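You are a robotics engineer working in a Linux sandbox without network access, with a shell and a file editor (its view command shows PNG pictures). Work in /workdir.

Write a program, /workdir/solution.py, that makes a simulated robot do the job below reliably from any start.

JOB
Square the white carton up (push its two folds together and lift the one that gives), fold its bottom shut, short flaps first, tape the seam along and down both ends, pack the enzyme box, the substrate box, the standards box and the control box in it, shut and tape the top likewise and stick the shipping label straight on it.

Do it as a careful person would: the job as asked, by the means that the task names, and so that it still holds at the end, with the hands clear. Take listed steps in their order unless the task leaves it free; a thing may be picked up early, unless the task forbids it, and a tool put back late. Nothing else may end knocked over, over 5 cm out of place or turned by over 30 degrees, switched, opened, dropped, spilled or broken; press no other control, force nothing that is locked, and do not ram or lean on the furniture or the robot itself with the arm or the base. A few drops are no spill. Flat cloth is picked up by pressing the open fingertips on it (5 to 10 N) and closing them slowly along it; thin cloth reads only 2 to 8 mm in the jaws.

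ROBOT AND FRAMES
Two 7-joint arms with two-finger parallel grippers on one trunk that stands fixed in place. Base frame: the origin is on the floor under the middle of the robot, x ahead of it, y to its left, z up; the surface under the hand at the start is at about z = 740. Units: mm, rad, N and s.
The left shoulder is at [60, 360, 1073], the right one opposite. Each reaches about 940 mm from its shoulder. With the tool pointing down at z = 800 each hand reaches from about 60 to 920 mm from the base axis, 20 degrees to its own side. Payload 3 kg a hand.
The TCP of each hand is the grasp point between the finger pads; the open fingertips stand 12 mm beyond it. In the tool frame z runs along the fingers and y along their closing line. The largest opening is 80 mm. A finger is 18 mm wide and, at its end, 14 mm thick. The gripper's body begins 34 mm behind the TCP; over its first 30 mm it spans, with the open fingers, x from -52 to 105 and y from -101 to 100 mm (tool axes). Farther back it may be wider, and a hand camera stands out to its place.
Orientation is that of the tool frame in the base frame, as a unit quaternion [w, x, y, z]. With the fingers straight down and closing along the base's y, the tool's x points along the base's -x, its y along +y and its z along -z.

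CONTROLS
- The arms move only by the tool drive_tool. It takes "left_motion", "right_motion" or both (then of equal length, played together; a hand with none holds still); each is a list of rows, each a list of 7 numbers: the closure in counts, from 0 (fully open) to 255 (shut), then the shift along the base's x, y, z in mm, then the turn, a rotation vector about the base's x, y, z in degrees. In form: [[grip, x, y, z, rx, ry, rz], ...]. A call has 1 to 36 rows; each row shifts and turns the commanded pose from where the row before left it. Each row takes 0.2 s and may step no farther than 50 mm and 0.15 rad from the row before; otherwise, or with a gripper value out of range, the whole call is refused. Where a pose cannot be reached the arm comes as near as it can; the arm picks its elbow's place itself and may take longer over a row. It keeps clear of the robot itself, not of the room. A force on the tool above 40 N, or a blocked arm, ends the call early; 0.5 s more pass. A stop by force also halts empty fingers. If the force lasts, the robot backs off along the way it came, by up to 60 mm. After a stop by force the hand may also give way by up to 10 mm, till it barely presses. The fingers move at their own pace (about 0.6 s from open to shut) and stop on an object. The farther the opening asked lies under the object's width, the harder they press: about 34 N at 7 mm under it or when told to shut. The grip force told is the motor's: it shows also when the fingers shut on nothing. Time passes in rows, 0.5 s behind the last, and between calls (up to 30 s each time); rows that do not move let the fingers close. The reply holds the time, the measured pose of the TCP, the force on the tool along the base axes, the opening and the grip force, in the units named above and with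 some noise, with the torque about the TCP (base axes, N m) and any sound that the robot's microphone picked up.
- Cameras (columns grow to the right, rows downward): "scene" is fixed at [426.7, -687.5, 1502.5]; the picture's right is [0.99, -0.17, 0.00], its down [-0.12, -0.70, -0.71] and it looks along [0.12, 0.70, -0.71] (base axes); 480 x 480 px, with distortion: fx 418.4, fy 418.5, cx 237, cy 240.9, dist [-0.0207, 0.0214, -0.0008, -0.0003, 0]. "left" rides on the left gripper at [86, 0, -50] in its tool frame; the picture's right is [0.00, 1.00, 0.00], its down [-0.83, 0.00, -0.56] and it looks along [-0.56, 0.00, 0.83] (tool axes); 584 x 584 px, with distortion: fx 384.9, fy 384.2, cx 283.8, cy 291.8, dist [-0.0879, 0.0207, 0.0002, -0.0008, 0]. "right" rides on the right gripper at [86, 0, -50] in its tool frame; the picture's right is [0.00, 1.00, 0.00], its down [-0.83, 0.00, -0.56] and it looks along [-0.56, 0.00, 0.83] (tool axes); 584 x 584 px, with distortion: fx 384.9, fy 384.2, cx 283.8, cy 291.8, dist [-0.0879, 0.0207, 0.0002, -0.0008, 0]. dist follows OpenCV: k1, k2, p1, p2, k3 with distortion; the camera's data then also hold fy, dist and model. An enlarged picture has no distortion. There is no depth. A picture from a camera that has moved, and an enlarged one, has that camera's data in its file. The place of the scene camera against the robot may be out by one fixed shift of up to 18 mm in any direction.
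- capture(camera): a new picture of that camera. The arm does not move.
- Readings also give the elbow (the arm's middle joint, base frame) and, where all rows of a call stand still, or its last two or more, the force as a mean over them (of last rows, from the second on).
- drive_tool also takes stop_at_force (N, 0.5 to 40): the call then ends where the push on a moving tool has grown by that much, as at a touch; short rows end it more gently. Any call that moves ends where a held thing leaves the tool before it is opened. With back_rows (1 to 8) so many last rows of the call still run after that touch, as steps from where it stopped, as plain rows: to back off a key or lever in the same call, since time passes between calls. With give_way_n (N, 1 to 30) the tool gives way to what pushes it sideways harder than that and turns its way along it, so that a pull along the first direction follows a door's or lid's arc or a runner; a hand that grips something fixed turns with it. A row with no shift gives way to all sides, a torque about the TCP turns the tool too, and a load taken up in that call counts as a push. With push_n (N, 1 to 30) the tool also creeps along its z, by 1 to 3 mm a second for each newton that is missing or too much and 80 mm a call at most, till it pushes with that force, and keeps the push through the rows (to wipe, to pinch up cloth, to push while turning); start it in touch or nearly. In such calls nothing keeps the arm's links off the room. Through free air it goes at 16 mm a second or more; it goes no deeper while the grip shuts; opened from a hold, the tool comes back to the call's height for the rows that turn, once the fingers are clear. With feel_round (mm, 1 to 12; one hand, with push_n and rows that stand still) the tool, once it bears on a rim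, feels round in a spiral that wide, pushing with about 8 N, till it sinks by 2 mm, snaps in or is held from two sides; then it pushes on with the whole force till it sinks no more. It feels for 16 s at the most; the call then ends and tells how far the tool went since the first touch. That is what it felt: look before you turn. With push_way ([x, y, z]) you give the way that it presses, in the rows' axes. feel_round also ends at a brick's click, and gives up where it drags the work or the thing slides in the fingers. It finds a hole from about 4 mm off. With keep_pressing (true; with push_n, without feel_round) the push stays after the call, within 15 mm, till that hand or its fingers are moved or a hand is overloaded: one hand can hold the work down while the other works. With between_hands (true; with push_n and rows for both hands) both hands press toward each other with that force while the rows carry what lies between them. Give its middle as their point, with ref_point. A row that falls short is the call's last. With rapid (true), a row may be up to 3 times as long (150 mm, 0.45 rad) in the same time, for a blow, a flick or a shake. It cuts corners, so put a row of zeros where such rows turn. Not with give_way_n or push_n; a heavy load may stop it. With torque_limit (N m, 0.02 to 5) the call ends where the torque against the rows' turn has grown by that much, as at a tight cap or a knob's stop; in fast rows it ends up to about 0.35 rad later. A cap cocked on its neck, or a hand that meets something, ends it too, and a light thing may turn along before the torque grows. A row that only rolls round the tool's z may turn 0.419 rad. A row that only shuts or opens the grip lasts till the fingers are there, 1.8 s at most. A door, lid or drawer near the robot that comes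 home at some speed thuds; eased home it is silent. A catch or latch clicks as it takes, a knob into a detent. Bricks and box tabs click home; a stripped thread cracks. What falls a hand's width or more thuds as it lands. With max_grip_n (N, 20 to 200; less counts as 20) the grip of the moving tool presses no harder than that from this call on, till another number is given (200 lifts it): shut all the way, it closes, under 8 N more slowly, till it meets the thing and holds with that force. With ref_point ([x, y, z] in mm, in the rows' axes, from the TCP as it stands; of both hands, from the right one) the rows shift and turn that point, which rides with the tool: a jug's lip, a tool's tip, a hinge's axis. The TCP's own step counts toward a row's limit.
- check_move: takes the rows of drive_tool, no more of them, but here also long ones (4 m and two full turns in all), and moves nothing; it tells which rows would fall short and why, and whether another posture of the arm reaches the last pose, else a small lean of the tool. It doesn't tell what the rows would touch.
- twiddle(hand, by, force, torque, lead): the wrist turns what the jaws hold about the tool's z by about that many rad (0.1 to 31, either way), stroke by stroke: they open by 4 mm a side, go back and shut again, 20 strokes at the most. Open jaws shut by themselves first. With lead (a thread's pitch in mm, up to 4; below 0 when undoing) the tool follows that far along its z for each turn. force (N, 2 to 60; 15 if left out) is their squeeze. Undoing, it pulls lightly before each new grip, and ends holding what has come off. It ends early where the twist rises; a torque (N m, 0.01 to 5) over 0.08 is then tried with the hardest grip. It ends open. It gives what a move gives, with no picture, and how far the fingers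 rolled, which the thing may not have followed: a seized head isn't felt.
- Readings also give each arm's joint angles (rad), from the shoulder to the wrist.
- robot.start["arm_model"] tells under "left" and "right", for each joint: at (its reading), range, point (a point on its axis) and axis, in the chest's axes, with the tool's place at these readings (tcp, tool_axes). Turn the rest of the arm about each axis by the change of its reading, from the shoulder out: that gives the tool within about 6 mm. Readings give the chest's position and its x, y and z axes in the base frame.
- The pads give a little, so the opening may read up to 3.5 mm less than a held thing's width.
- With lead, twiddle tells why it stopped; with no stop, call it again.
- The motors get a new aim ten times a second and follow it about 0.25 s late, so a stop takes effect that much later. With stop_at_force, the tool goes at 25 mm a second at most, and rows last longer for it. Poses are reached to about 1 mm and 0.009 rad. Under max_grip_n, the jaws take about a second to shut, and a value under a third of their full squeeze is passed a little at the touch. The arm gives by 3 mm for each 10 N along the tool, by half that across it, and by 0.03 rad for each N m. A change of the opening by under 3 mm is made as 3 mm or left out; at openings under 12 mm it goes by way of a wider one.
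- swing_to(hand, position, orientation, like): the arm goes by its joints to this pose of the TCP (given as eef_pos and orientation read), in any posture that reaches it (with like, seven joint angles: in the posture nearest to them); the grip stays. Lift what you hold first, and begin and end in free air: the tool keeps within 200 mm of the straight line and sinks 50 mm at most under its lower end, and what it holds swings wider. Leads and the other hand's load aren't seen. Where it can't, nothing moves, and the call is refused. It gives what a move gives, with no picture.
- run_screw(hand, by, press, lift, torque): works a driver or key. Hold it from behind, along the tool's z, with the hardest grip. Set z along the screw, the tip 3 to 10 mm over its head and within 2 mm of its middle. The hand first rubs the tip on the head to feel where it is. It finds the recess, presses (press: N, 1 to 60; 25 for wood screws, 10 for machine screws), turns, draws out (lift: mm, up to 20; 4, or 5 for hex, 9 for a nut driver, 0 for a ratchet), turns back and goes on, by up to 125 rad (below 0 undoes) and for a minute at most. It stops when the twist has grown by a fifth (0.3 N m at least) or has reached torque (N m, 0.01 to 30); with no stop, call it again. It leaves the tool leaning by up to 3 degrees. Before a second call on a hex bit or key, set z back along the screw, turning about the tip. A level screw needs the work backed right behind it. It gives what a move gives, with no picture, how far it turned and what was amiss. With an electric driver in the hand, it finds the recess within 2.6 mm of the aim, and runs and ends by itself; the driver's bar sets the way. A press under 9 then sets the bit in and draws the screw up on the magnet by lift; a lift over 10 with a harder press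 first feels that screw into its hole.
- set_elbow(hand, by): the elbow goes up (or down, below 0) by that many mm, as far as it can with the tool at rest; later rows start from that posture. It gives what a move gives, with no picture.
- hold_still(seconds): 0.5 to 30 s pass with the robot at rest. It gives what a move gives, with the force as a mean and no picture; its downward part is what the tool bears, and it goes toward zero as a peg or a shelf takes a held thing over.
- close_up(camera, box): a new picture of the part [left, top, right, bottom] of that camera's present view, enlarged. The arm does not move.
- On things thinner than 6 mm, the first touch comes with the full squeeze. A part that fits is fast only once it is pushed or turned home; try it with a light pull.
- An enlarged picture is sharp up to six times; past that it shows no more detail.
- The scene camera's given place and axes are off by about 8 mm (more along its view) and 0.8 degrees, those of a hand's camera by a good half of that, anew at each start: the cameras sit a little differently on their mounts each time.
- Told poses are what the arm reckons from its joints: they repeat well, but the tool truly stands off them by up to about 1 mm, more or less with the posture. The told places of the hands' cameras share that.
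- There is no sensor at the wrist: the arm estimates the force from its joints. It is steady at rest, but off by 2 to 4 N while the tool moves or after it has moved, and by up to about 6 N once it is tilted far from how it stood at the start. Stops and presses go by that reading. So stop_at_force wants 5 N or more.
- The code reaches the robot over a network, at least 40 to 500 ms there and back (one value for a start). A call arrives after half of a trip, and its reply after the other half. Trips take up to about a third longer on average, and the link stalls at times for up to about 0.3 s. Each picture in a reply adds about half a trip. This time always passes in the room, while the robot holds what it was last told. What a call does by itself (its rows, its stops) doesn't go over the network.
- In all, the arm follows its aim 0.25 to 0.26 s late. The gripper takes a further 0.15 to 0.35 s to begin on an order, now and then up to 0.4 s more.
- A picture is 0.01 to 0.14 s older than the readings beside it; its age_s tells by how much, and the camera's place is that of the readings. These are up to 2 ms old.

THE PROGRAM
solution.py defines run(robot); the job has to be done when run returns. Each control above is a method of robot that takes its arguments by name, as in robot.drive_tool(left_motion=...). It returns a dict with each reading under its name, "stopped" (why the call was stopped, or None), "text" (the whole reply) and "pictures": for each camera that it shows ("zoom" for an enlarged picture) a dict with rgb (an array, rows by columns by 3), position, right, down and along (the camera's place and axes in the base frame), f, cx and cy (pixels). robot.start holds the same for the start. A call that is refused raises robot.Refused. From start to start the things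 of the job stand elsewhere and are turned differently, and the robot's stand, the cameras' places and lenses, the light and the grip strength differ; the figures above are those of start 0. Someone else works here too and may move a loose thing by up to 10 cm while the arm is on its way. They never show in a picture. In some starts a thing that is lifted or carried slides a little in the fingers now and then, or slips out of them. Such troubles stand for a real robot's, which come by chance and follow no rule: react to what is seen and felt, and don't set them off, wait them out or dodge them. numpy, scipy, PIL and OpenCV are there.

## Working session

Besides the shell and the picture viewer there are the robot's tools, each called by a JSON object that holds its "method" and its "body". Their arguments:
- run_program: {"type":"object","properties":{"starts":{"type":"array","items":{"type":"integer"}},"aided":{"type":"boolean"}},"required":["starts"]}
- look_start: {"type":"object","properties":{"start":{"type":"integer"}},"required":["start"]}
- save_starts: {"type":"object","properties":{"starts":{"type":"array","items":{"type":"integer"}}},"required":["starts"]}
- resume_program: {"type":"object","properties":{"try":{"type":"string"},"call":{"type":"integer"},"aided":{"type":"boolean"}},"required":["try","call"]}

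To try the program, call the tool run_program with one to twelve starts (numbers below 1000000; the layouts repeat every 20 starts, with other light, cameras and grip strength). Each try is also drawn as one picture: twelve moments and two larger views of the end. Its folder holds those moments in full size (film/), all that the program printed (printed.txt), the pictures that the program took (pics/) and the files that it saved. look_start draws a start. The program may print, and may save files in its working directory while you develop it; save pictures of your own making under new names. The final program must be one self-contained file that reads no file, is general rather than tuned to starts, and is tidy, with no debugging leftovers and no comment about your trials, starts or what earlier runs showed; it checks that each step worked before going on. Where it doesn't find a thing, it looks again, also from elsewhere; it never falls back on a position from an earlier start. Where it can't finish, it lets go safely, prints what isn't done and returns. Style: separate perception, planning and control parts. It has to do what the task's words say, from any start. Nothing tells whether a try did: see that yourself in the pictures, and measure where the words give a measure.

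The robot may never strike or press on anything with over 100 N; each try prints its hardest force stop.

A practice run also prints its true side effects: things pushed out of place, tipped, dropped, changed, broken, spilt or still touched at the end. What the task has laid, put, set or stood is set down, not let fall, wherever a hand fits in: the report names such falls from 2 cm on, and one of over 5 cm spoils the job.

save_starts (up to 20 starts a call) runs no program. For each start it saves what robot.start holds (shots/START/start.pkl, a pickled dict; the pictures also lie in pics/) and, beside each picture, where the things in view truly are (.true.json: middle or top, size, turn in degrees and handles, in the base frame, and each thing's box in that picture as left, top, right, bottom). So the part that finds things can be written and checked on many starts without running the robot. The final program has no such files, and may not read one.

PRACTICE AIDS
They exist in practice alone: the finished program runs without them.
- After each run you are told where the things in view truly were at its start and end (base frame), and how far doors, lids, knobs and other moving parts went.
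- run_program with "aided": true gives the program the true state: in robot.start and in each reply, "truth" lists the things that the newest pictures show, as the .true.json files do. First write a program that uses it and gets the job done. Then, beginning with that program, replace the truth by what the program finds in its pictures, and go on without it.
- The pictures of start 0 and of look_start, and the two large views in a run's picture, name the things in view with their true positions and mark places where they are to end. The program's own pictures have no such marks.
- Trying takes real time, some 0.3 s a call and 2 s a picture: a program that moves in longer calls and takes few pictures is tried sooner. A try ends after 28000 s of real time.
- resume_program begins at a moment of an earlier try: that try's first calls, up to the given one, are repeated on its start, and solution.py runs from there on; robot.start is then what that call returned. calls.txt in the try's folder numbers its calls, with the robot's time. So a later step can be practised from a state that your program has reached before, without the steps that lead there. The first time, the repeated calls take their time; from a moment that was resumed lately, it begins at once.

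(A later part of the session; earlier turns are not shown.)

```bash
cd /workdir && cat src/job.py | head -520
```

```text
class Job:
    """The steps of the job. Each ends with a check and can be begun again after a Trouble."""

    def __init__(self, robot):
        self.arms = Arms(robot)
        self.mounts = {hand: np.zeros(6) for hand in HANDS}
        self.workplace = self.tube = self.carton = self.gun = self.label = None
        self.boxes, self.packed = {}, {}
        self.retrying = False
        self.surveys = 0
        self.station = None         # of the gun's roller on the carton
        self.gun_slip = None        # while the gun is in the fingers
        self.label_grip = None      # once the label is in the fingers

    # ---- looking ----

    def view(self, hand):
        return View(self.arms.picture(hand), self.mounts[hand])

    def look(self, **poses):
        self.arms.travel(**poses)
        return [self.view(hand) for hand in poses]

    def look_over_table(self):
        """Views of the whole table, from other places than last time."""
        poses = survey_poses(ahead=(0, -90, 40)[self.surveys % 3])
        self.surveys += 1
        self.arms.rise(*HANDS)
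        views = [view for left, right in poses for view in self.look(left=left, right=right)]
        self.arms.rest(*HANDS)
        return views

    def look_round(self, middle, find):
        """Finds the carton in both hands' views, from other places if the first don't show it."""
        self.arms.rise(*HANDS)
        views = self.look(**carton_view_poses(middle))
        self.arms.untwist()
        try:
            return find(views)
        except NotSeen:
            return find(self.look(**carton_view_poses(middle, other=True)))

    def track(self, place, hover, find):
        """Looks closely where a thing last was and follows it if it has been moved. If it isn't
        there, the whole table is searched."""
        table = self.workplace.table
        for _ in range(4):
            def nearby(points):
                return table.holds(points) & (np.linalg.norm(place.to_own(points)[..., :2], axis=-1) < 170)

            try:
                found = find(self.look(**hover(place)), nearby)
            except NotSeen:
                found = find(self.look_over_table(), table.holds)
            if found.near(place, 30, 181):
                return found
            place = found
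        raise Trouble("a thing isn't found where it seemed to be")

    def locate_tube(self, **expected):
        tube = self.tube = replace(self.tube, **expected)
        middle = tube.at() + 85 * tube.wall_direction(tube.corner)
        self.tube = self.look_round(middle, lambda views: find_tube(views, tube))
        return self.tube

    def locate_carton(self, guess=None, **expected):
        guess = replace(guess or self.carton, **expected)
        self.carton = self.look_round(guess.lid(up=-20), lambda views: find_carton(views, guess))
        return self.carton

    def find_loose_box(self, name, views, allowed):
        def beside_gun(points):
            return allowed(points) & (abs(self.gun.to_own(points)[..., :2]) > (200, 110)).any(-1)

        return find_box(views, name, beside_gun)

    def locate_box(self, name, R=None):
        def hover(box):
            return {"left": Pose(box.at(up=165), box_grasp(box, box.size).R if R is None else R, 80)}

        self.boxes[name] = self.track(self.boxes[name], hover, partial(self.find_loose_box, name))
        return self.boxes[name]

    def locate_gun(self):
        self.arms.rest("right")
        self.gun = self.track(self.gun, lambda gun: {"right": gun_view_pose(gun)}, find_gun)
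        return self.gun

    def locate_label(self):
        def hover(label):
            top = label.at(up=FEEDER_HEIGHT)
            return {"right": viewing(top + (-90, 0, 260), top)}

        self.arms.rest(*HANDS)
        self.label = self.track(self.label, hover, find_label)
        return self.label

    def survey(self):
        views = self.look_over_table()
        self.mounts = fit_mounts([views[0::2], views[1::2]])
        views = [view.remounted(self.mounts[hand]) for view, hand in zip(views, itertools.cycle(HANDS))]
        table = find_table(views)
        self.gun = find_gun(views, table.holds)
        self.workplace = Workplace(table, self.gun)
        self.tube = search_tube(views, table)
        self.label = find_label(views, table.holds)
        self.boxes = {name: self.find_loose_box(name, views, table.holds) for name in BOX_SIZES}

    # ---- making room ----

    @contextmanager
    def holding_box(self, name, grasp):
        """Grips the box. After a Trouble it is set down again where it was taken."""
        arms = self.arms
        arms.reach(left=shifted(grasp, 50 * Z))
        arms.move_one("left", grasp, gentle=True)
        arms.set_opening("left", 0)
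        try:
            if abs(arms.width("left") + 1.5 - self.boxes[name].size[1]) > 4:
                raise Trouble(f"the {name} box isn't in the fingers")
            yield
        except Trouble:
            if arms.still_holds("left"):
                if level_distance(arms.aim["left"].p, grasp.p) > 10:
                    arms.rise("left")
                    arms.reach(left=Pose(grasp.p + 220 * Z, grasp.R))
                arms.set_down("left", shifted(grasp, Z), 15)
            arms.set_opening("left", grasp.opening)
            raise

    def slide_box(self, name, pull):
        box = self.boxes[name]
        on_top = Pose(box.at(up=box.size[2] + PAD), DOWN, 0)
        self.arms.drag("left", [on_top, shifted(on_top, pull)], 115)
        self.boxes[name] = replace(box, x=box.x + pull[0], y=box.y + pull[1])

    def park_boxes(self):
        arms = self.arms
        while move := next_parking_move(self.workplace, self.boxes):
            name, slot = move
            box = self.locate_box(name)
            pull = forward_pull(self.workplace, self.tube, self.boxes, name)
            if pull is not None:
                self.slide_box(name, pull)
                box = self.locate_box(name)
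            grasp, goal = box_grasp(box, box.size), box_grasp(slot, box.size)
            with self.holding_box(name, grasp):
                arms.move_one("left", Pose(grasp.p + 55 * Z), Pose(goal.p + 55 * Z, goal.R), step=25)
                arms.set_down("left", shifted(goal, Z), 15)
            arms.set_opening("left", goal.opening)
            arms.shift("left", 130 * Z)
            self.boxes[name] = Box(slot.x, slot.y, slot.yaw, box.size)

    def lay_down(self, name):
        arms, box = self.arms, self.boxes[name]
        grasp, path = laying_down_path(box)
        with self.holding_box(name, grasp):
            arms.move_one("left", *path, Pose(), step=6)
        self.note("laid down")
        arms.set_opening("left", grasp.opening)
        arms.shift("left", 130 * Z)
        self.boxes[name] = replace(box, size=BOX_SIZES[name])

    def ready_box(self, name):
        """Finds the box, and brings it back into line if it has been moved or has fallen."""
        for _ in range(4):
            box = self.locate_box(name, leaning(rot(Z, 15) @ Y, -10))
            if not any(box.near(slot, 15, 15, 180) for slot in self.workplace.slots):
                self.park_boxes()
            elif box.on_end:
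                self.lay_down(name)
            else:
                return box
        raise Trouble(f"the {name} box doesn't lie ready")

    # ---- setting the carton up ----

    def drag_flat(self, tube, goal):
        arms = self.arms
        left, right = dragging_poses(tube, 110)
        arms.reach(left=left, right=right)
        arms.move_both([dragging_poses(tube, 20)], step=25)
        arms.move_both([dragging_poses(tube, 8)], step=3)
        self.note("drag")
        off_gun = replace(tube, y=max(tube.y + 15, goal.y))
        arms.move_both([dragging_poses(off_gun.towards(goal, share), 8) for share in np.linspace(0, 1, 16)], step=12)
        arms.move_both([dragging_poses(goal, 8), dragging_poses(goal, 40)], step=15)

    def place_flat(self):
        goal = self.workplace.lying
        for _ in range(3):
            if self.locate_tube().near(goal, 12, 4):
                return
            self.drag_flat(self.tube, goal)
            self.tube = Tube(goal.x, goal.y, goal.yaw)
        raise Trouble("the flat carton doesn't lie where there is room")

    def square_up(self):
        """Pushes the folds together. The left hand does most of the way, to spare the right one's reach."""
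        arms, start = self.arms, self.tube
        first = min(start.corner, 80)
        tube = self.tube = start.towards(self.workplace.squared)

        def at_folds(corner, gap=0.0):
            now = start.towards(tube, (cos(first) - cos(corner)) / (cos(first) - cos(88)))
            return fold_stop_pose(now, corner, gap), fold_lift_pose(now, corner, gap)

        left, right = at_folds(first, 14)
        arms.reach(left=shifted(left, 180 * Z), right=shifted(right, 110 * Z))
        arms.move_both([(shifted(left, 8 * Z), shifted(right, 8 * Z))], step=15)
        arms.move_both([(left, right)], step=2)
        self.note("down")
        arms.move_both([at_folds(first)], step=2)
        arms.move_both([at_folds(corner) for corner in (8, 14, 20, 30, 45, 60, 70, 80, 88) if corner > first],
                       step=6, turn=3)
        arms.move_one("right", upper_wall_pose(tube, 88, -2), step=2)
        self.note("press")
        arms.shift("left", 16 * tube.across - 4 * Z, step=1.5)
        arms.move_one("left", Pose(arms.aim["left"].p + 20 * tube.across + 50 * Z),
                      Pose(tube.at(0, 300, 280), leaning(tube.across, 0)), step=20)
        # The creases spring back, so they are bent as far past square and held there.
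        over = [upper_wall_pose(tube, corner, -3) for corner in np.linspace(88, 134, 20)]
        arms.move_one("right", *over)
        arms.wait(20)
        self.note("over")
        arms.move_one("right", *over[::-1])
        arms.shift("right", 20 * Z, step=5)
        if abs(self.locate_tube(corner=90).corner - 90) > 14:
            raise Trouble("the carton doesn't stand square")

    def stand_bottom_up(self):
        arms, tube, goal = self.arms, self.tube, self.workplace.standing
        path = standing_up_path(tube, goal)
        arms.rest(*HANDS)
        ahead = opened(shifted(path[0], -50 * tube.along), 40)
        arms.move_one("right", Pose(ahead.p + 130 * Z), exact=False)
        arms.reach(right=shifted(ahead, 70 * Z))
        arms.move_one("right", ahead, path[0], Pose(), step=15)
        with self.pinching_flap("right"):
            self.note("pinch")
            arms.move_one("right", *path)
            self.note("stood")
        self.locate_carton(Carton(goal.x, goal.y, goal.yaw, RIM_BOTTOM_UP))

    @contextmanager
    def pinching_flap(self, hand):
        self.arms.set_opening(hand, 0)
        try:
            if not 1.5 < self.arms.width(hand) < 8:
                raise Trouble("the flap isn't in the fingers")
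            yield
        finally:
            self.arms.set_opening(hand, 40)

    # ---- folding ----

    def spread_long_flaps(self):
        arms, carton = self.arms, self.carton

        def both(*numbers):
            return [spreading_pose(carton, side, *numbers) for side in (1, -1)]

        left, right = both(0, 140, -60)
        arms.reach(left=left, right=right)
        arms.move_both([both(0, 118, 18), both(0, 68, 18)], step=15)
        arms.move_both([both(angle) for angle in (*range(0, -86, -5), -85, -85, -85, -85)])
        self.note("spread")
        arms.move_both([both(angle) for angle in range(-80, -29, -10)] + [both(-30, 160)])
        carton = self.locate_carton(left=-46, right=-46)
        if max(carton.left, carton.right) > -30:
            raise Trouble("the long flaps don't stay spread")

    def open_near_flap(self):
        """Bends it out of the packing arm's way, while the other hand holds the far flap."""
        arms, carton = self.arms, self.carton
        pinch = Pose(carton.at(HALF_LENGTH, 15, carton.rim + 68), leaning(carton.across, 8), 40)
        above = shifted(pinch, 50 * Z), near_flap_opening_pose(carton, 0, 115, 8)
        aside = shifted(above[0], 170 * carton.across), shifted(above[1], -170 * carton.across)
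        arms.move_both([aside], exact=False)
        arms.reach(left=above[0], right=above[1])
        arms.move_both([(pinch, near_flap_opening_pose(carton, 0, 68, 8))], step=12)
        angles = (*range(0, -76, -5), *[-75] * 5, -60, -45, -30)
        with self.pinching_flap("left"):
            arms.move_one("right", *(near_flap_opening_pose(carton, angle) for angle in angles))
            self.note("near flap")
        arms.move_both([above, aside], exact=False)
        if self.locate_carton(near_flap=-40).near_flap > -25:
            raise Trouble("the near flap doesn't stay open")

    def fold_short_flaps(self, near_angle):
        """Bends them far in and holds them there, so that they spring back only to about level."""
        arms, carton = self.arms, self.carton
        lag = min(carton.near_flap, 0)

        def both(angle, *numbers):
            return (short_flap_pose(carton, 1, angle, *numbers),
                    short_flap_pose(carton, -1, min(angle + lag * np.interp(angle, (0, 90), (1, 0)), near_angle), *numbers))

        left, right = both(0, 110, 10)
        arms.reach_side_by_side(left=left, right=right)
        self.note("ready")
        arms.move_both([both(0, 50, 10), both(0, 50, 2)], step=12)
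        arms.move_both([both(angle) for angle in range(5, 156, 5)])
        arms.wait(6)
        self.note("short")
        arms.move_both([both(angle) for angle in range(150, 84, -10)])
        left, right = (shifted(pose, 120 * Z) for pose in both(90))
        arms.move_both([(left, right), (shifted(left, 200 * carton.across), shifted(right, -200 * carton.across))],
                       exact=False)
        carton = self.locate_carton(near_flap=0.6 * near_angle, far_flap=90)
        if min(carton.near_flap, carton.far_flap) < 55:
            raise Trouble("the short flaps don't stay folded")

    def approach_long_flaps(self, along, **sides):
        carton = self.carton
        outside = {hand: long_flap_pose(carton, side, along, -48, 35) for hand, side in sides.items()}
        self.arms.reach(**{hand: shifted(pose, 120 * Z + 15 * sides[hand] * carton.across)
                           for hand, pose in outside.items()})
        self.arms.move(step=15, **{hand: [shifted(pose, 12 * sides[hand] * carton.across),
                                          long_flap_pose(carton, sides[hand], along, -48, 8)]
                                   for hand, pose in outside.items()})

    def turn_long_flaps(self, along, angles, **sides):
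        self.arms.move(**{hand: [long_flap_pose(self.carton, side, along, angle) for angle in angles]
                          for hand, side in sides.items()})

    def fold_long_flaps(self):
        arms, carton = self.arms, self.carton
        shutting, along = range(-45, 91, 3), 0
        if carton.rim == RIM_BOTTOM_UP:
            self.approach_long_flaps(along, left=1, right=-1)
            self.turn_long_flaps(along, shutting, left=1, right=-1)
        else:
            # The near flap stands up too far to be passed, so it is held down for the first.
            along = -62
            holding = Pose(carton.lid(-90, -40, PAD - CARD), leaning(-carton.across, 0), 50)
            arms.reach(right=shifted(holding, 110 * Z))
            arms.move_one("right", shifted(holding, 25 * Z), shifted(holding, 4 * Z), step=15)
            arms.move_one("right", shifted(holding, -7 * Z), step=2)
            self.note("rim")
            self.approach_long_flaps(along, left=1)
            self.turn_long_flaps(along, shutting, left=1)
            arms.shift("right", 15 * Z, step=5)
            arms.move_one("right", shifted(holding, 120 * Z), shifted(holding, 120 * Z - 150 * carton.across))
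            self.approach_long_flaps(along, right=-1)
            self.turn_long_flaps(along, shutting, right=-1)
        arms.wait(6)
        self.note("long")
        self.turn_long_flaps(along, range(90, 30, -5), left=1, right=-1)
        arms.move_both([[Pose(arms.aim[hand].p + 70 * Z + 150 * side * carton.across)
                         for hand, side in zip(HANDS, (1, -1))]], exact=False)
        carton = self.locate_carton(left=53, right=53)
        if min(carton.left, carton.right) < 35:
            raise Trouble("the long flaps don't stay folded")

    # ---- taping ----

    def relay_gun(self):
        arms, gun, home = self.arms, self.gun, self.workplace.gun
        grasp, *path = (gun_tipping_path if gun.on_edge else gun_relaying_path)(gun, home)
        arms.reach(right=Pose(vec(*grasp.p[:2], SAFE_Z), grasp.R, 70))
        arms.move_one("right", grasp, gentle=True)
        arms.set_opening("right", 0)
        self.note("relay")
        try:
            arms.move_one("right", *path, step=15, turn=5)
            self.note("relaid")
            self.gun = home
        finally:
            arms.set_opening("right", 70)
            arms.back_off("right")

    def gun_lies_ready(self):
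        return self.locate_gun().rest == "plate" and self.gun.near(self.workplace.gun, 45, 25)

    def ready_gun(self):
        """Lays the gun back in its place if it has been moved or has fallen."""
        home = self.workplace.gun
        for _ in range(5):
            if self.gun_lies_ready():
                return
            gun = self.gun
            in_line = replace(home, yaw=gun.yaw + wrap(home.yaw - gun.yaw, 180), rest=gun.rest)
            if gun.on_edge or gun.near(in_line, 30, 15):
                self.relay_gun()
            else:
                self.arms.drag("right", gun_sliding_path(gun, in_line), 230)
                self.gun = in_line
        raise Trouble("the tape gun doesn't come to lie in its place")

    def take_gun(self):
        arms = self.arms
        if not self.gun_lies_ready():
            raise Trouble("the tape gun doesn't lie ready")
        grasp = gun_grasp(self.gun)
        arms.reach(right=shifted(grasp, 40 * Z))
        arms.move_one("right", shifted(grasp, 12 * Z), step=10)
        arms.set_down("right", grasp, 4)
        arms.set_opening("right", 0)
        if abs(arms.width("right") - 1 - GUN_HANDLE_WIDTH) > 4:
            arms.set_opening("right", grasp.opening)
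            raise Trouble("the tape gun isn't in the fingers")
        self.gun_slip = np.zeros(2)
        self.note("gripped")
        arms.move_one("right", *gun_raising_path(self.gun, self.workplace.gun))
        self.note("raised")

    def put_gun_back(self):
        """Lays it where it first lay."""
        arms, home = self.arms, self.workplace.gun
        above, *path, lying = gun_raising_path(home, home)[::-1]
        arms.move_one("right", Pose(vec(*above.p[:2], max(arms.aim["right"].p[2], above.p[2])), above.R),
                      step=30, exact=False)
        arms.reach(right=above)
        try:
            arms.move_one("right", *path, step=10, turn=4.5)
            arms.set_down("right", lying, 25, turn=2)
        finally:
            self.note("laid")
            self.gun, self.gun_slip = home, None
            arms.set_opening("right", 60)

    def roll(self, *stations, **options):
        """Leads the roller through stations of (along, up, lean, twist), turning about it."""
        path = []
        for station in stations:
            station = np.pad(vec(station), (0, 4 - len(station)))
            count = int(abs(station[2] - self.station[2]) / 3) + 2
            path += [taping_pose(self.carton, self.gun_slip, *s) for s in np.linspace(self.station, station, count)[1:]]
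            self.station = station
        self.arms.move_one("right", *path, **options)

    def bear_on(self, station_at, normal, force):
        """Goes deeper by the millimetre till the roller presses with this force; returns how deep."""
        unloaded = self.arms.force("right")
        for depth in range(1, 20):
            self.roll(station_at(depth))
            if (self.arms.force("right") - unloaded) @ normal > force:
                return depth
        raise Trouble("the roller doesn't meet the carton")

    def hold_flaps_down(self):
        arms, path = self.arms, holding_down_path(self.carton)
        arms.reach(left=shifted(path[0], 45 * Z))
        unloaded = arms.force("left")
        arms.move_one("left", *path, step=10)
        self.note("touching")
        arms.press_down("left", 15, unloaded)
        self.note(f"held {arms.aim['left'].p[2]-path[-1].p[2]:.1f}")
        view = self.look(right=carton_view_poses(self.carton.lid(up=-20))["right"])
        with suppress(NotSeen):
            self.carton = self.carton.towards(find_carton(view, replace(self.carton, left=90, right=90)))

    def aim_roller(self):
        """Shows the roller to the left camera behind the far edge and brings it in line with the seam."""
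        arms, carton = self.arms, self.carton
        self.station = vec(155, 24, 0, 0)
        behind = taping_pose(carton, self.gun_slip, *self.station)
        arms.move_one("right", Pose(vec(behind.p[0] - 60, arms.aim["right"].p[1], behind.p[2] + 30)), step=30, exact=False)
        for _ in range(3):
            arms.reach(right=taping_pose(carton, self.gun_slip, *self.station))
            offset = roller_offset(self.view("left"), carton.lid(155, 0, 24), carton.across)
            if abs(offset).max() < 4:
                return
            self.gun_slip += offset
        raise Trouble("the roller doesn't come in line with the seam")

    def check_rips(self, least):
        """The tape is heard to rip off the roll for each length that is laid."""
        if self.arms.sounds.count("rip") < least:
            raise Trouble("the tape doesn't stick")

    def tape_far_end(self):
        """Up the far wall. The handle yields in the pads, so the hand keeps closing in."""
        self.arms.sounds = ""
        self.roll((142, -TAIL), step=20)
        self.note("free")
        self.roll((124, -TAIL), (118, -4), step=3)
        self.note("up")
        self.check_rips(2)
        self.roll((118, 17), step=3)
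        self.note("edge")

    def tape_along(self, unstrained):
        """Along the seam, the left hand moving out of the way once the tape holds the flaps."""
        arms, carton = self.arms, self.carton
        start = 118 - 3.2 * gun_twist(arms.width("right") - unstrained)
        self.roll((start, 17, -10), step=4, turn=3)
        up = 16 - self.bear_on(lambda depth: (start, 16 - depth, -10), Z, 7.5)
        self.note(f"top {up}")
        self.roll((45, up - 0.5, -10), step=8)
        self.note("top")
        self.check_rips(5)
        arms.shift("left", 30 * Z, step=5)
        arms.shift("left", 10 * Z + 230 * carton.across, step=25, exact=False)
        self.roll((-113, up - 0.5, -8), (-113, up - 0.5, -8), (-119, up + 7, -8), step=8)
        self.note("end")

    def tape_near_end(self, unstrained):
        """Over the edge with the handle upright, down the wall with it level, and tilted to cut."""
        arms, carton = self.arms, self.carton
        self.roll((-130, 15, 5), (-139, 9, 25), (-142, 6, 80), step=4, turn=3)
        arms.take_aim_from_readings("right")
        astride_tape = press_pose(carton.lid(60), -carton.along, 0, 80)
        arms.move_one("left", shifted(astride_tape, 30 * Z + 230 * carton.across), exact=False)
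        arms.reach(left=shifted(astride_tape, 20 * Z))
        arms.move_one("left", shifted(astride_tape, -6 * Z), step=4)
        twist = gun_twist(arms.width("right") - unstrained)
        self.roll((-140, -9, 80, twist), step=4)
        self.note("round")
        wall = self.bear_on(lambda depth: (depth - 139, -9, 80, twist), -carton.along, 6) - 139
        self.note(f"wall {wall}")
        self.roll((wall + 1.5, -TAIL, 80, twist), step=3)
        self.note("near wall")
        twist = gun_twist(arms.width("right") - unstrained)
        self.roll((wall - 2, -TAIL, 50, twist), turn=3)
        arms.sounds = ""
        for lean in range(44, 28, -3):
            self.roll(*[(wall - 2, -TAIL, lean, twist)] * 2, turn=1.5)
```

```bash
cd /workdir && sed -n 520,770p src/job.py; cat src/aid.py
```

```text
            self.roll(*[(wall - 2, -TAIL, lean, twist)] * 2, turn=1.5)
            if "snap" in arms.sounds:
                break
        self.note(f"cut {lean}")
        self.roll((-175, -TAIL, 40), step=8)

    def seam_is_taped(self):
        carton = self.carton
        if min(carton.left, carton.right) < 70:
            return False
        return min(tape_cover(self.look(**end_view_poses(carton)), carton)) > 0.85

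    def tape_seam(self):
        arms = self.arms
        if self.retrying:
            taped = self.seam_is_taped()
            arms.rest(*HANDS)
            self.ready_gun()
            if taped:
                self.carton = replace(self.carton, left=90, right=90)
                return
        self.hold_flaps_down()
        self.take_gun()
        unstrained = arms.width("right")
        self.aim_roller()
        self.tape_far_end()
        self.tape_along(unstrained)
        self.tape_near_end(unstrained)
        arms.shift("left", 20 * Z, step=5)
        arms.shift("left", 40 * Z + 200 * self.carton.across, exact=False)
        self.roll((-175, 60, 30), step=30, exact=False)
        self.put_gun_back()
        if not self.gun_lies_ready():
            raise Trouble("the tape gun doesn't lie in its place")
        self.locate_carton(left=90, right=90)
        if not self.seam_is_taped():
            raise Trouble("the tape doesn't cover the seam and both ends")

    def turn_over(self):
        arms, carton, goal = self.arms, self.carton, self.workplace.standing
        start, end = carton.at(up=109), goal.at(up=80)
        high = (start + end) / 2 * (1, 1, 0) + (TABLE_Z + 185) * Z

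        def both(middle, roll, gap):
            turn = (goal.yaw - carton.yaw) * roll / 180
            return [squeezing_pose(carton, side, middle, roll, gap, turn) for side in (1, -1)]

        left, right = both(start + 150 * Z, 0, 70)
        arms.rest(*HANDS)
        arms.reach(left=left, right=right)
        arms.move_both([both(start, 0, 25)], step=25)
        arms.move_both([both(start, 0, -3.5)], step=3)
        self.note("squeeze")
        way = np.transpose([start + 30 * Z, high, high, end + 25 * Z])
        try:
            arms.move_both([both(vec([np.interp(roll, (0, 40, 130, 180), part) for part in way]), roll, -3.5)
                            for roll in range(0, 181, 6)], step=15)
        except Trouble:
            arms.move_both([both(high, 90, -3.5), both(high, 0, -3.5), both(start, 0, -3.5)], step=15, exact=False)
            raise
        arms.move_both([both(end - 0.5 * Z, 180, -3.5)] * 3 + [both(end, 180, 10)], step=4)
        arms.move_both([both(end + 30 * Z, 180, 60)]
                       + [both(end + 220 * Z, roll, 120) for roll in (180, 120, 60, 0)], exact=False)
        self.locate_carton(Carton(goal.x, goal.y, goal.yaw, RIM_UPRIGHT))

    # ---- packing ----

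    def reach_over_carton(self, pose):
        """Above a pose in the carton, with the elbow up so that the forearm will clear the flaps."""
        self.arms.reach(left=pose._replace(p=vec(*pose.p[:2], TABLE_Z + 255)))
        self.arms.raise_left_elbow()
        self.note("above")

    def put_in(self, name):
        arms, carton, box = self.arms, self.carton, self.ready_box(name)
        berth = free_berth(carton, name, box.size, self.packed.values())
        grasp, goal = packing_grasp(box, berth), packing_pose(carton, box.size, berth)
        entry = shifted(goal, 35 * Z + (5, -6)[berth.row] * carton.along)
        off_edge = grasp.p - 70 * box.leftwards
        arms.reach(left=shifted(grasp, 150 * Z))
        with self.holding_box(name, grasp):
            arms.move_one("left", Pose(grasp.p + 6 * Z), Pose(off_edge + 20 * Z), step=12)
            arms.move_one("left", Pose(off_edge + 200 * Z), step=25)
            self.reach_over_carton(entry)
            arms.move_one("left", shifted(entry, 25 * Z), step=15)
            arms.move_one("left", entry, shifted(goal, 22 * Z), step=5, gentle=True)
            arms.set_down("left", goal, 14)
        self.note(f"down {tuple(vars(berth).values())}")
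        arms.set_opening("left", box.size[1] + (24, 12)[berth.row])
        arms.move_one("left", entry, step=8)
        arms.shift("left", 180 * Z, step=25)

    def lies_inside(self, name):
        self.locate_carton()
        self.arms.rest("right")
        views = [view for pose in inside_view_poses(self.carton) for view in self.look(left=pose)]
        try:
            self.packed[name] = find_box(views, name, self.carton.holds, 5)
        except NotSeen:
            return False
        self.boxes.pop(name, None)
        return True

    def pack(self, name):
        arms = self.arms
        if not (self.retrying and self.lies_inside(name)):
            arms.rest(*HANDS)
            self.put_in(name)
            if not self.lies_inside(name):
                raise Trouble(f"the {name} box isn't in the carton")
        for _ in range(3):
            path = nudging_path(self.carton, name, self.packed[name])
            if path:
                self.reach_over_carton(path[0])
                arms.move_one("left", path[0], step=15)
                arms.move_one("left", *path, step=6, turn=4, gentle=True)
                arms.shift("left", 180 * Z, step=25)
                self.lies_inside(name)

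    # ---- labelling ----

    def turn_for_label(self):
        arms, carton = self.arms, self.carton
        goal = replace(self.workplace.standing, yaw=LabelGrip.suited_to(self.label).carton_yaw)
        if carton.near(goal, 60, 15):
            return
        left, right = turning_poses(carton, 40)
        arms.rest(*HANDS)
        arms.move_both([(shifted(left, vec(0, 120, 100)), shifted(right, vec(0, -120, 100)))], exact=False)
        arms.reach(left=left, right=right)
        way = [carton.towards(goal, share) for share in np.linspace(0, 1, 25)]
        arms.move_both([turning_poses(carton, 5)], step=10)
        arms.move_both([turning_poses(carton, -4)], step=1.5)
        self.note("turning")
        arms.move_both([turning_poses(place, -4) for place in way] + [turning_poses(way[-1], up) for up in (-4, 20)], step=8)
        if not self.locate_carton(way[-1]).near(goal, 60, 15):
            raise Trouble("the carton didn't turn along")

    def peel_label(self):
        arms, label = self.arms, self.locate_label()
        grip = replace(LabelGrip.suited_to(label), side=1 if self.carton.yaw > 40 else -1)
        edge = label.at(LABEL_OVERHANG - LABEL_LENGTH / 2, 0, FEEDER_HEIGHT)
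        pinch = grip.pose(edge, label.along, 48, back=25)
        arms.move_one("right", Pose(vec(520, -420, TABLE_Z + 260), DOWN, 60), exact=False)
        arms.reach(right=shifted(pinch, 100 * Z))
        arms.move_one("right", shifted(pinch, 25 * Z - 8 * label.along), shifted(pinch, -8 * label.along), pinch, step=10)
        self.note("at label")
        arms.move_one("right", *(Pose(opening=w) for w in (45, 30, 20, 0, 0, 0)))
        self.note("pinched")
        arms.shift("right", 40 * Z - 12 * label.along, step=3)
        arms.shift("right", 110 * Z + 30 * label.along, step=10, exact=False)
        self.note("peeled")
        if label_lies_at([self.view("right")], label):
            raise Trouble("the label is still on the feeder")
        self.label_grip = grip

    def stick_label(self):
        arms, carton, grip = self.arms, self.carton, self.label_grip
        arms.move_one("right", Pose(vec(580, arms.aim["right"].p[1] + 100, TABLE_Z + 300)),
                      grip.over(carton, -20, 170, 30), exact=False)
        arms.reach(right=grip.over(carton, -20, 100, 30))
        arms.wait(1)
        self.note("over")
        arms.move_one("right", *(grip.over(carton, *numbers) for numbers in ((-22, 84, 30), (-28, 76, 35), (-34, 63, 42))),
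                      step=3, turn=2)
        self.note("draped")

        def press(along, up):
            return grip.pressing_pose(carton, along, up)

        arms.reach(left=shifted(press(90, 150), 100 * Y))
        arms.reach(left=press(75, 45))
        arms.move_one("left", press(47, 15), press(47, -3), Pose(), Pose(), step=4)
        self.note("pinned")
        arms.set_opening("right", 16)
        arms.shift("right", -45 * carton.along, step=3)
        self.note("off")
        arms.shift("right", vec(0, -150, 100), exact=False)
        for along in (28, 10, -10, -28, -47):
            arms.shift("left", 18 * Z)
            arms.move_one("left", press(along, 15), press(along, -3), Pose(), step=5)
        self.note("pressed")
        arms.rest(*HANDS)
        if print_cover(self.look(**carton_view_poses(carton.lid())), carton, LABEL_ACROSS) < 0.05:
            raise Trouble("the label isn't on the carton")

    # ---- the whole ----

    def withdraw(self):
        """Puts the gun down and takes the hands clear: first out from under any flap, then up."""
        arms = self.arms
        arms.wait(0.5)
        arms.take_aim_from_readings(*HANDS)
        if self.gun_slip is not None and arms.still_holds("right"):
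            arms.move_one("right", Pose(vec(*arms.aim["right"].p[:2], self.carton.lid(up=250)[2])), step=15, exact=False)
            self.put_gun_back()
        self.gun_slip = None
        for hand in HANDS:
            pose = arms.aim[hand]
            if self.carton and not self.carton.holds(pose.p) and level_distance(pose.p, self.carton.at()) < 220:
                arms.back_off(hand)
        arms.rest(*HANDS)

    def attempt(self, step):
        """Does a step; after a Trouble it looks how things stand and begins again."""
        for tried in range(TRIES):
            self.retrying = tried > 0
            try:
                if self.retrying:
                    self.withdraw()
                    if self.carton:
                        self.locate_carton()
                    elif self.tube:
                        self.locate_tube()
                step()
                return True
            except (Trouble, ValueError, cv2.error) as trouble:
                print(f"Trouble: {trouble}.")
        return False

    def steps(self):
        def closing(face, near_angle):
            return [(f"fold the short flaps of the {face}", partial(self.fold_short_flaps, near_angle)),
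                    (f"fold the long flaps of the {face}", self.fold_long_flaps),
                    (f"tape the {face}", self.tape_seam)]

        return [("find the things", self.survey), ("line the boxes up", self.park_boxes),
                ("bring the flat carton to hand", self.place_flat), ("square it up", self.square_up),
                ("stand it bottom up", self.stand_bottom_up), ("spread the bottom's flaps", self.spread_long_flaps),
                *closing("bottom", 155),
                ("turn the carton over", self.turn_over), ("spread the top's flaps", self.spread_long_flaps),
                ("open the near flap", self.open_near_flap),
                *((f"pack the {name} box", partial(self.pack, name)) for name in BOX_SIZES),
                *closing("top", 124),
                ("turn the carton for the label", self.turn_for_label), ("peel the label off", self.peel_label),
                ("stick the label on", self.stick_label)]


def run(robot):
    job = Job(robot)
    steps = job.steps()
    while steps and job.attempt(steps[0][1]):
        del steps[0]
    with suppress(Trouble):
        job.withdraw()
    print("Not done: " + "; ".join(name for name, _ in steps) if steps else "The job is done.")


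# ---------------- development only ----------------
import pickle,base64,time
np.set_printoptions(precision=1,suppress=True,linewidth=200)
import builtins
OUT=open('log.txt','w')
def print(*a): builtins.print(*[str(x).replace('np.float64','').replace('np.float32','') for x in a],file=OUT,flush=True)
def say(*a): print(*a); builtins.print(*[str(x)[:130] for x in a])
TRUE={}; FIRST={}; FRESH=set(); LOG=[]; NCALL=[0]; RIPS=[0]; PICS=[]
def soak(r,moved):
    if moved: FRESH.clear(); PICS.clear()
    for t in r.get('truth') or []: TRUE[t['name']]=t; FIRST.setdefault(t['name'],t); FRESH.add(t['name'])
_call=Arms.call
def call(s,control,**k):
    if control=='swing_to': print('  swing',NCALL[0]+1,k['hand'],np.round(s.readings[k['hand']+'_joint angles'],1).tolist())
    r=_call(s,control,**k); NCALL[0]+=1; RIPS[0]+=str(r.get('heard')).count('rip'); soak(r,control not in('capture','swing_to'))
    if r.get('heard') and set(str(r['heard']).replace(',',' ').replace("'",' ').replace('[',' ').replace(']',' ').split())-{'rip'}: print('  heard',NCALL[0],str(r['heard'])[:60])
    if r.get('stopped'): print('  STOP',NCALL[0],r['stopped'][:90],*[np.round(r[h+'_eef_pos']) for h in HANDS])
    for key in r:
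        if 'out of reach' in key: h=key.split()[0]; d=np.linalg.norm(s.pose(h).p-s.aim[h].p); print('  short',NCALL[0],h,round(d),np.round(r[h+'_joint angles'],2).tolist())
    return r
Arms.call=call
def true_gun(): t=TRUE['blue tape gun']; return Gun(*t['centre'][:2],t['yaw'])
def true_label(): t=TRUE['shipping label']; return Place(*t['centre'][:2],t['yaw']+90)
def true_box(n):
    t=TRUE[n+' box']; L,W,H=BOX_SIZES[n]; h=t['foot_top_z'][1]-t['foot_top_z'][0]; size=min([(L,W,H),(L,H,W),(H,W,L)],key=lambda s:abs(s[2]-h))
    return Box(*t['centre'][:2],t['yaw'] if size[2]!=L else 102,size)
def true_tube():
    t=TRUE['white carton']; w=[n for n in('white carton left wall','white carton right wall') if n in FRESH]
    return Tube(*t['centre'][:2],t['yaw']+90,TRUE[w[0]]['now'] if w else 180-TRUE['white carton back wall']['now'])
def true_carton(g):
    up=g.rim==RIM_UPRIGHT; s=-1 if up else 1; own={'front':(0,HALF_WIDTH),'back':(0,-HALF_WIDTH),'left':(s*HALF_LENGTH,0),'right':(-s*HALF_LENGTH,0)}; P=[];Q=[]
    for n in FRESH:
        w=n.split()
        if n=='white carton': P.append(own['front']); Q.append(TRUE[n]['centre'][:2])
        elif w[0]=='white' and w[-1]=='wall': P.append(own[w[2]]); Q.append(TRUE[n]['centre'][:2])
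        elif w[0]=='white' and w[-1]=='flap': P.append(own[w[2]]); Q.append(TRUE[n]['pivot'][:2])
    P=np.c_[np.array(P),np.zeros(len(P))]; Q=np.array(Q); P[:,0]+=P[:,1]*s*cos(true_tube().corner)
    x=optimize.least_squares(lambda x:(Place(*x).to_base(P)[:,:2]-Q).ravel(),[g.x,g.y,g.yaw])
    if abs(x.fun).max()>2.5: print('TRUTH FIT',abs(x.fun).max())
    a=lambda n,d:TRUE[k]['now'] if (k:=f"white carton {n} {'top' if up else 'bottom'} flap") in FRESH else d
    return Carton(*x.x,g.rim,a('front',g.left),a('back',g.right),a('left' if up else 'right',g.near_flap),a('right' if up else 'left',g.far_flap))
def show(o): return ' '.join(f'{v:.1f}' if np.isscalar(v) and not isinstance(v,str) else str(v) for v in vars(o).values()) if hasattr(o,'yaw') else str(o)
def note(s,tag):
    a=s.arms; snd=RIPS[0]; RIPS[0]=0
    print(' ',NCALL[0],tag,*[f"{h[0]}{a.force(h).round().astype(int)}w{a.width(h):.1f}q"+','.join(f'{v:.1f}' for v in a.readings[h+'_joint angles']) for h in HANDS],f'rip{snd}' if snd else '')
Job.note=note
JOB=[None]
def watch(nm,true):
    f=globals()[nm]
    def w(views,*a):
        e=dict(fn=nm,step=JOB[0].now,call=NCALL[0],eyes=[list(v.picture['position']) for v in views],args=[enc(x) for x in a if not callable(x)],mounts=JOB[0].mounts,true=None); LOG.append(e); STAT.clear()
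        try: t=true(*a) if FRESH else None; e['true']=enc(t)
        except Exception as x: t=None
        try: o=f(views,*a)
        except Trouble as x: print('  unseen',NCALL[0],nm,x,round(STAT.get('support',0),2)); raise
        e['got']=enc(o); d={k:v-getattr(t,k) for k,v in vars(o).items() if k not in('rim','size','skew','rest')} if t else {}
        if nm=='find_gun' and t: d=dict(zip('xy',o.to_base(29*Z)-t.at()),yaw=wrap(d['yaw']))
        if nm=='find_box' and t: d['yaw']=wrap(d['yaw'],180); d['h']=o.size[2]-t.size[2]
        if nm=='find_carton' and min(o.left,o.right)>35: d.pop('near_flap',0); d.pop('far_flap',0)
        bad={k:round(float(v),1) for k,v in d.items() if abs(v)>{'x':3.5,'y':3.5,'yaw':2.5,'h':0}.get(k,6)}
        inside=f'{JOB[0].carton.to_own(o.at()).round()[:2]}' if nm=='find_box' and len(a)>2 else ''
        print(' ',NCALL[0],nm[5:],a[0] if nm=='find_box' else '',show(o),inside,'s%.2f'%STAT.get('support',0),STAT.get('box',''),bad or '')
        if bad and JOB[0].now not in('survey','park'): say('  off',NCALL[0],JOB[0].now,nm,bad)
        return o
    globals()[nm]=w
watch('find_tube',lambda g:true_tube()); watch('find_carton',true_carton); watch('find_box',lambda n,*a:true_box(n)); watch('find_gun',lambda a:true_gun()); watch('find_label',lambda a:true_label())
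for nm in('tape_cover','print_cover'):
    def w(*a,_f=globals()[nm],_n=nm): o=_f(*a); (say if np.min(o)<(.95 if _n[0]=='t' else .12) else print)(' ',_n,NCALL[0],np.round(o,2).tolist()); return o
    globals()[nm]=w
for nm in('roller_offset','label_lies_at'):
    def w(*a,_f=globals()[nm],_n=nm): STAT.clear(); o=_f(*a); (say if np.abs(o).max()>7 or _n[0]=='r' and STAT['support']<.6 else print)(' ',_n,NCALL[0],o,'s%.2f'%STAT.get('support',0),TRUE.get('blue tape gun',{}).get('tilt')); return o
    globals()[nm]=w
def enc(o):
    if hasattr(o,'__dataclass_fields__'): return ('@',type(o).__name__,{k:enc(v) for k,v in vars(o).items()})
    return {k:enc(v) for k,v in o.items()} if isinstance(o,dict) else o
def dec(o):
    if isinstance(o,tuple) and len(o) and isinstance(o[0],str) and o[0]=='@': return globals()[o[1]](**dec(o[2]))
    return {k:dec(v) for k,v in o.items()} if isinstance(o,dict) else o
def state(j): return enc({k:v for k,v in vars(j).items() if k not in('arms',)})
NAMES='survey park flat square stand open1 short1 long1 tape1 flip open2 near enzyme substrate standards control short2 long2 tape2 turn peel label'.split()
_print=print
def print(*a):
    if str(a[0]).startswith('Trouble'): say('AGAIN',JOB[0].now,NCALL[0],a[0].replace('Trouble: ','').replace('the arm stopped: stopped in ','').replace('the force on the tool passed its limit','force').split(' (the')[0].split(';')[0][:80]); JOB[0].note(''); JOB[0].arms.picture('scene')
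    else: _print(*a)
def run(robot):
    global TRIES
    soak(robot.start,True); j=JOB[0]=Job(robot); steps=list(zip(NAMES,[f for _,f in j.steps()],strict=True)); marks={}
    if FROM:
        d=pickle.loads(base64.b64decode(FROM[1])); vars(j).update(dec(d['state'])); NCALL[0]=d['call']; TRUE.update(d['true']); steps=steps[NAMES.index(FROM[0]):]
    try:
        for n,f in steps:
            j.now=n; j.arms.wait(.5); marks[n]=dict(call=NCALL[0],state=state(j),true=dict(TRUE)); print(n,NCALL[0],j.arms.readings['time'])
            if n==UPTO: return
            if not j.attempt(f): say('FAILED',n); return
        if 'shipping label' in TRUE: t=TRUE['shipping label']; say('label',j.carton.to_own(vec(t['centre'])),round(t['yaw']+90-j.carton.yaw,1),t['foot_top_z'])
        j.withdraw()
    finally:
        pickle.dump(dict(marks=marks,log=LOG),open('log.pkl','wb'))
```

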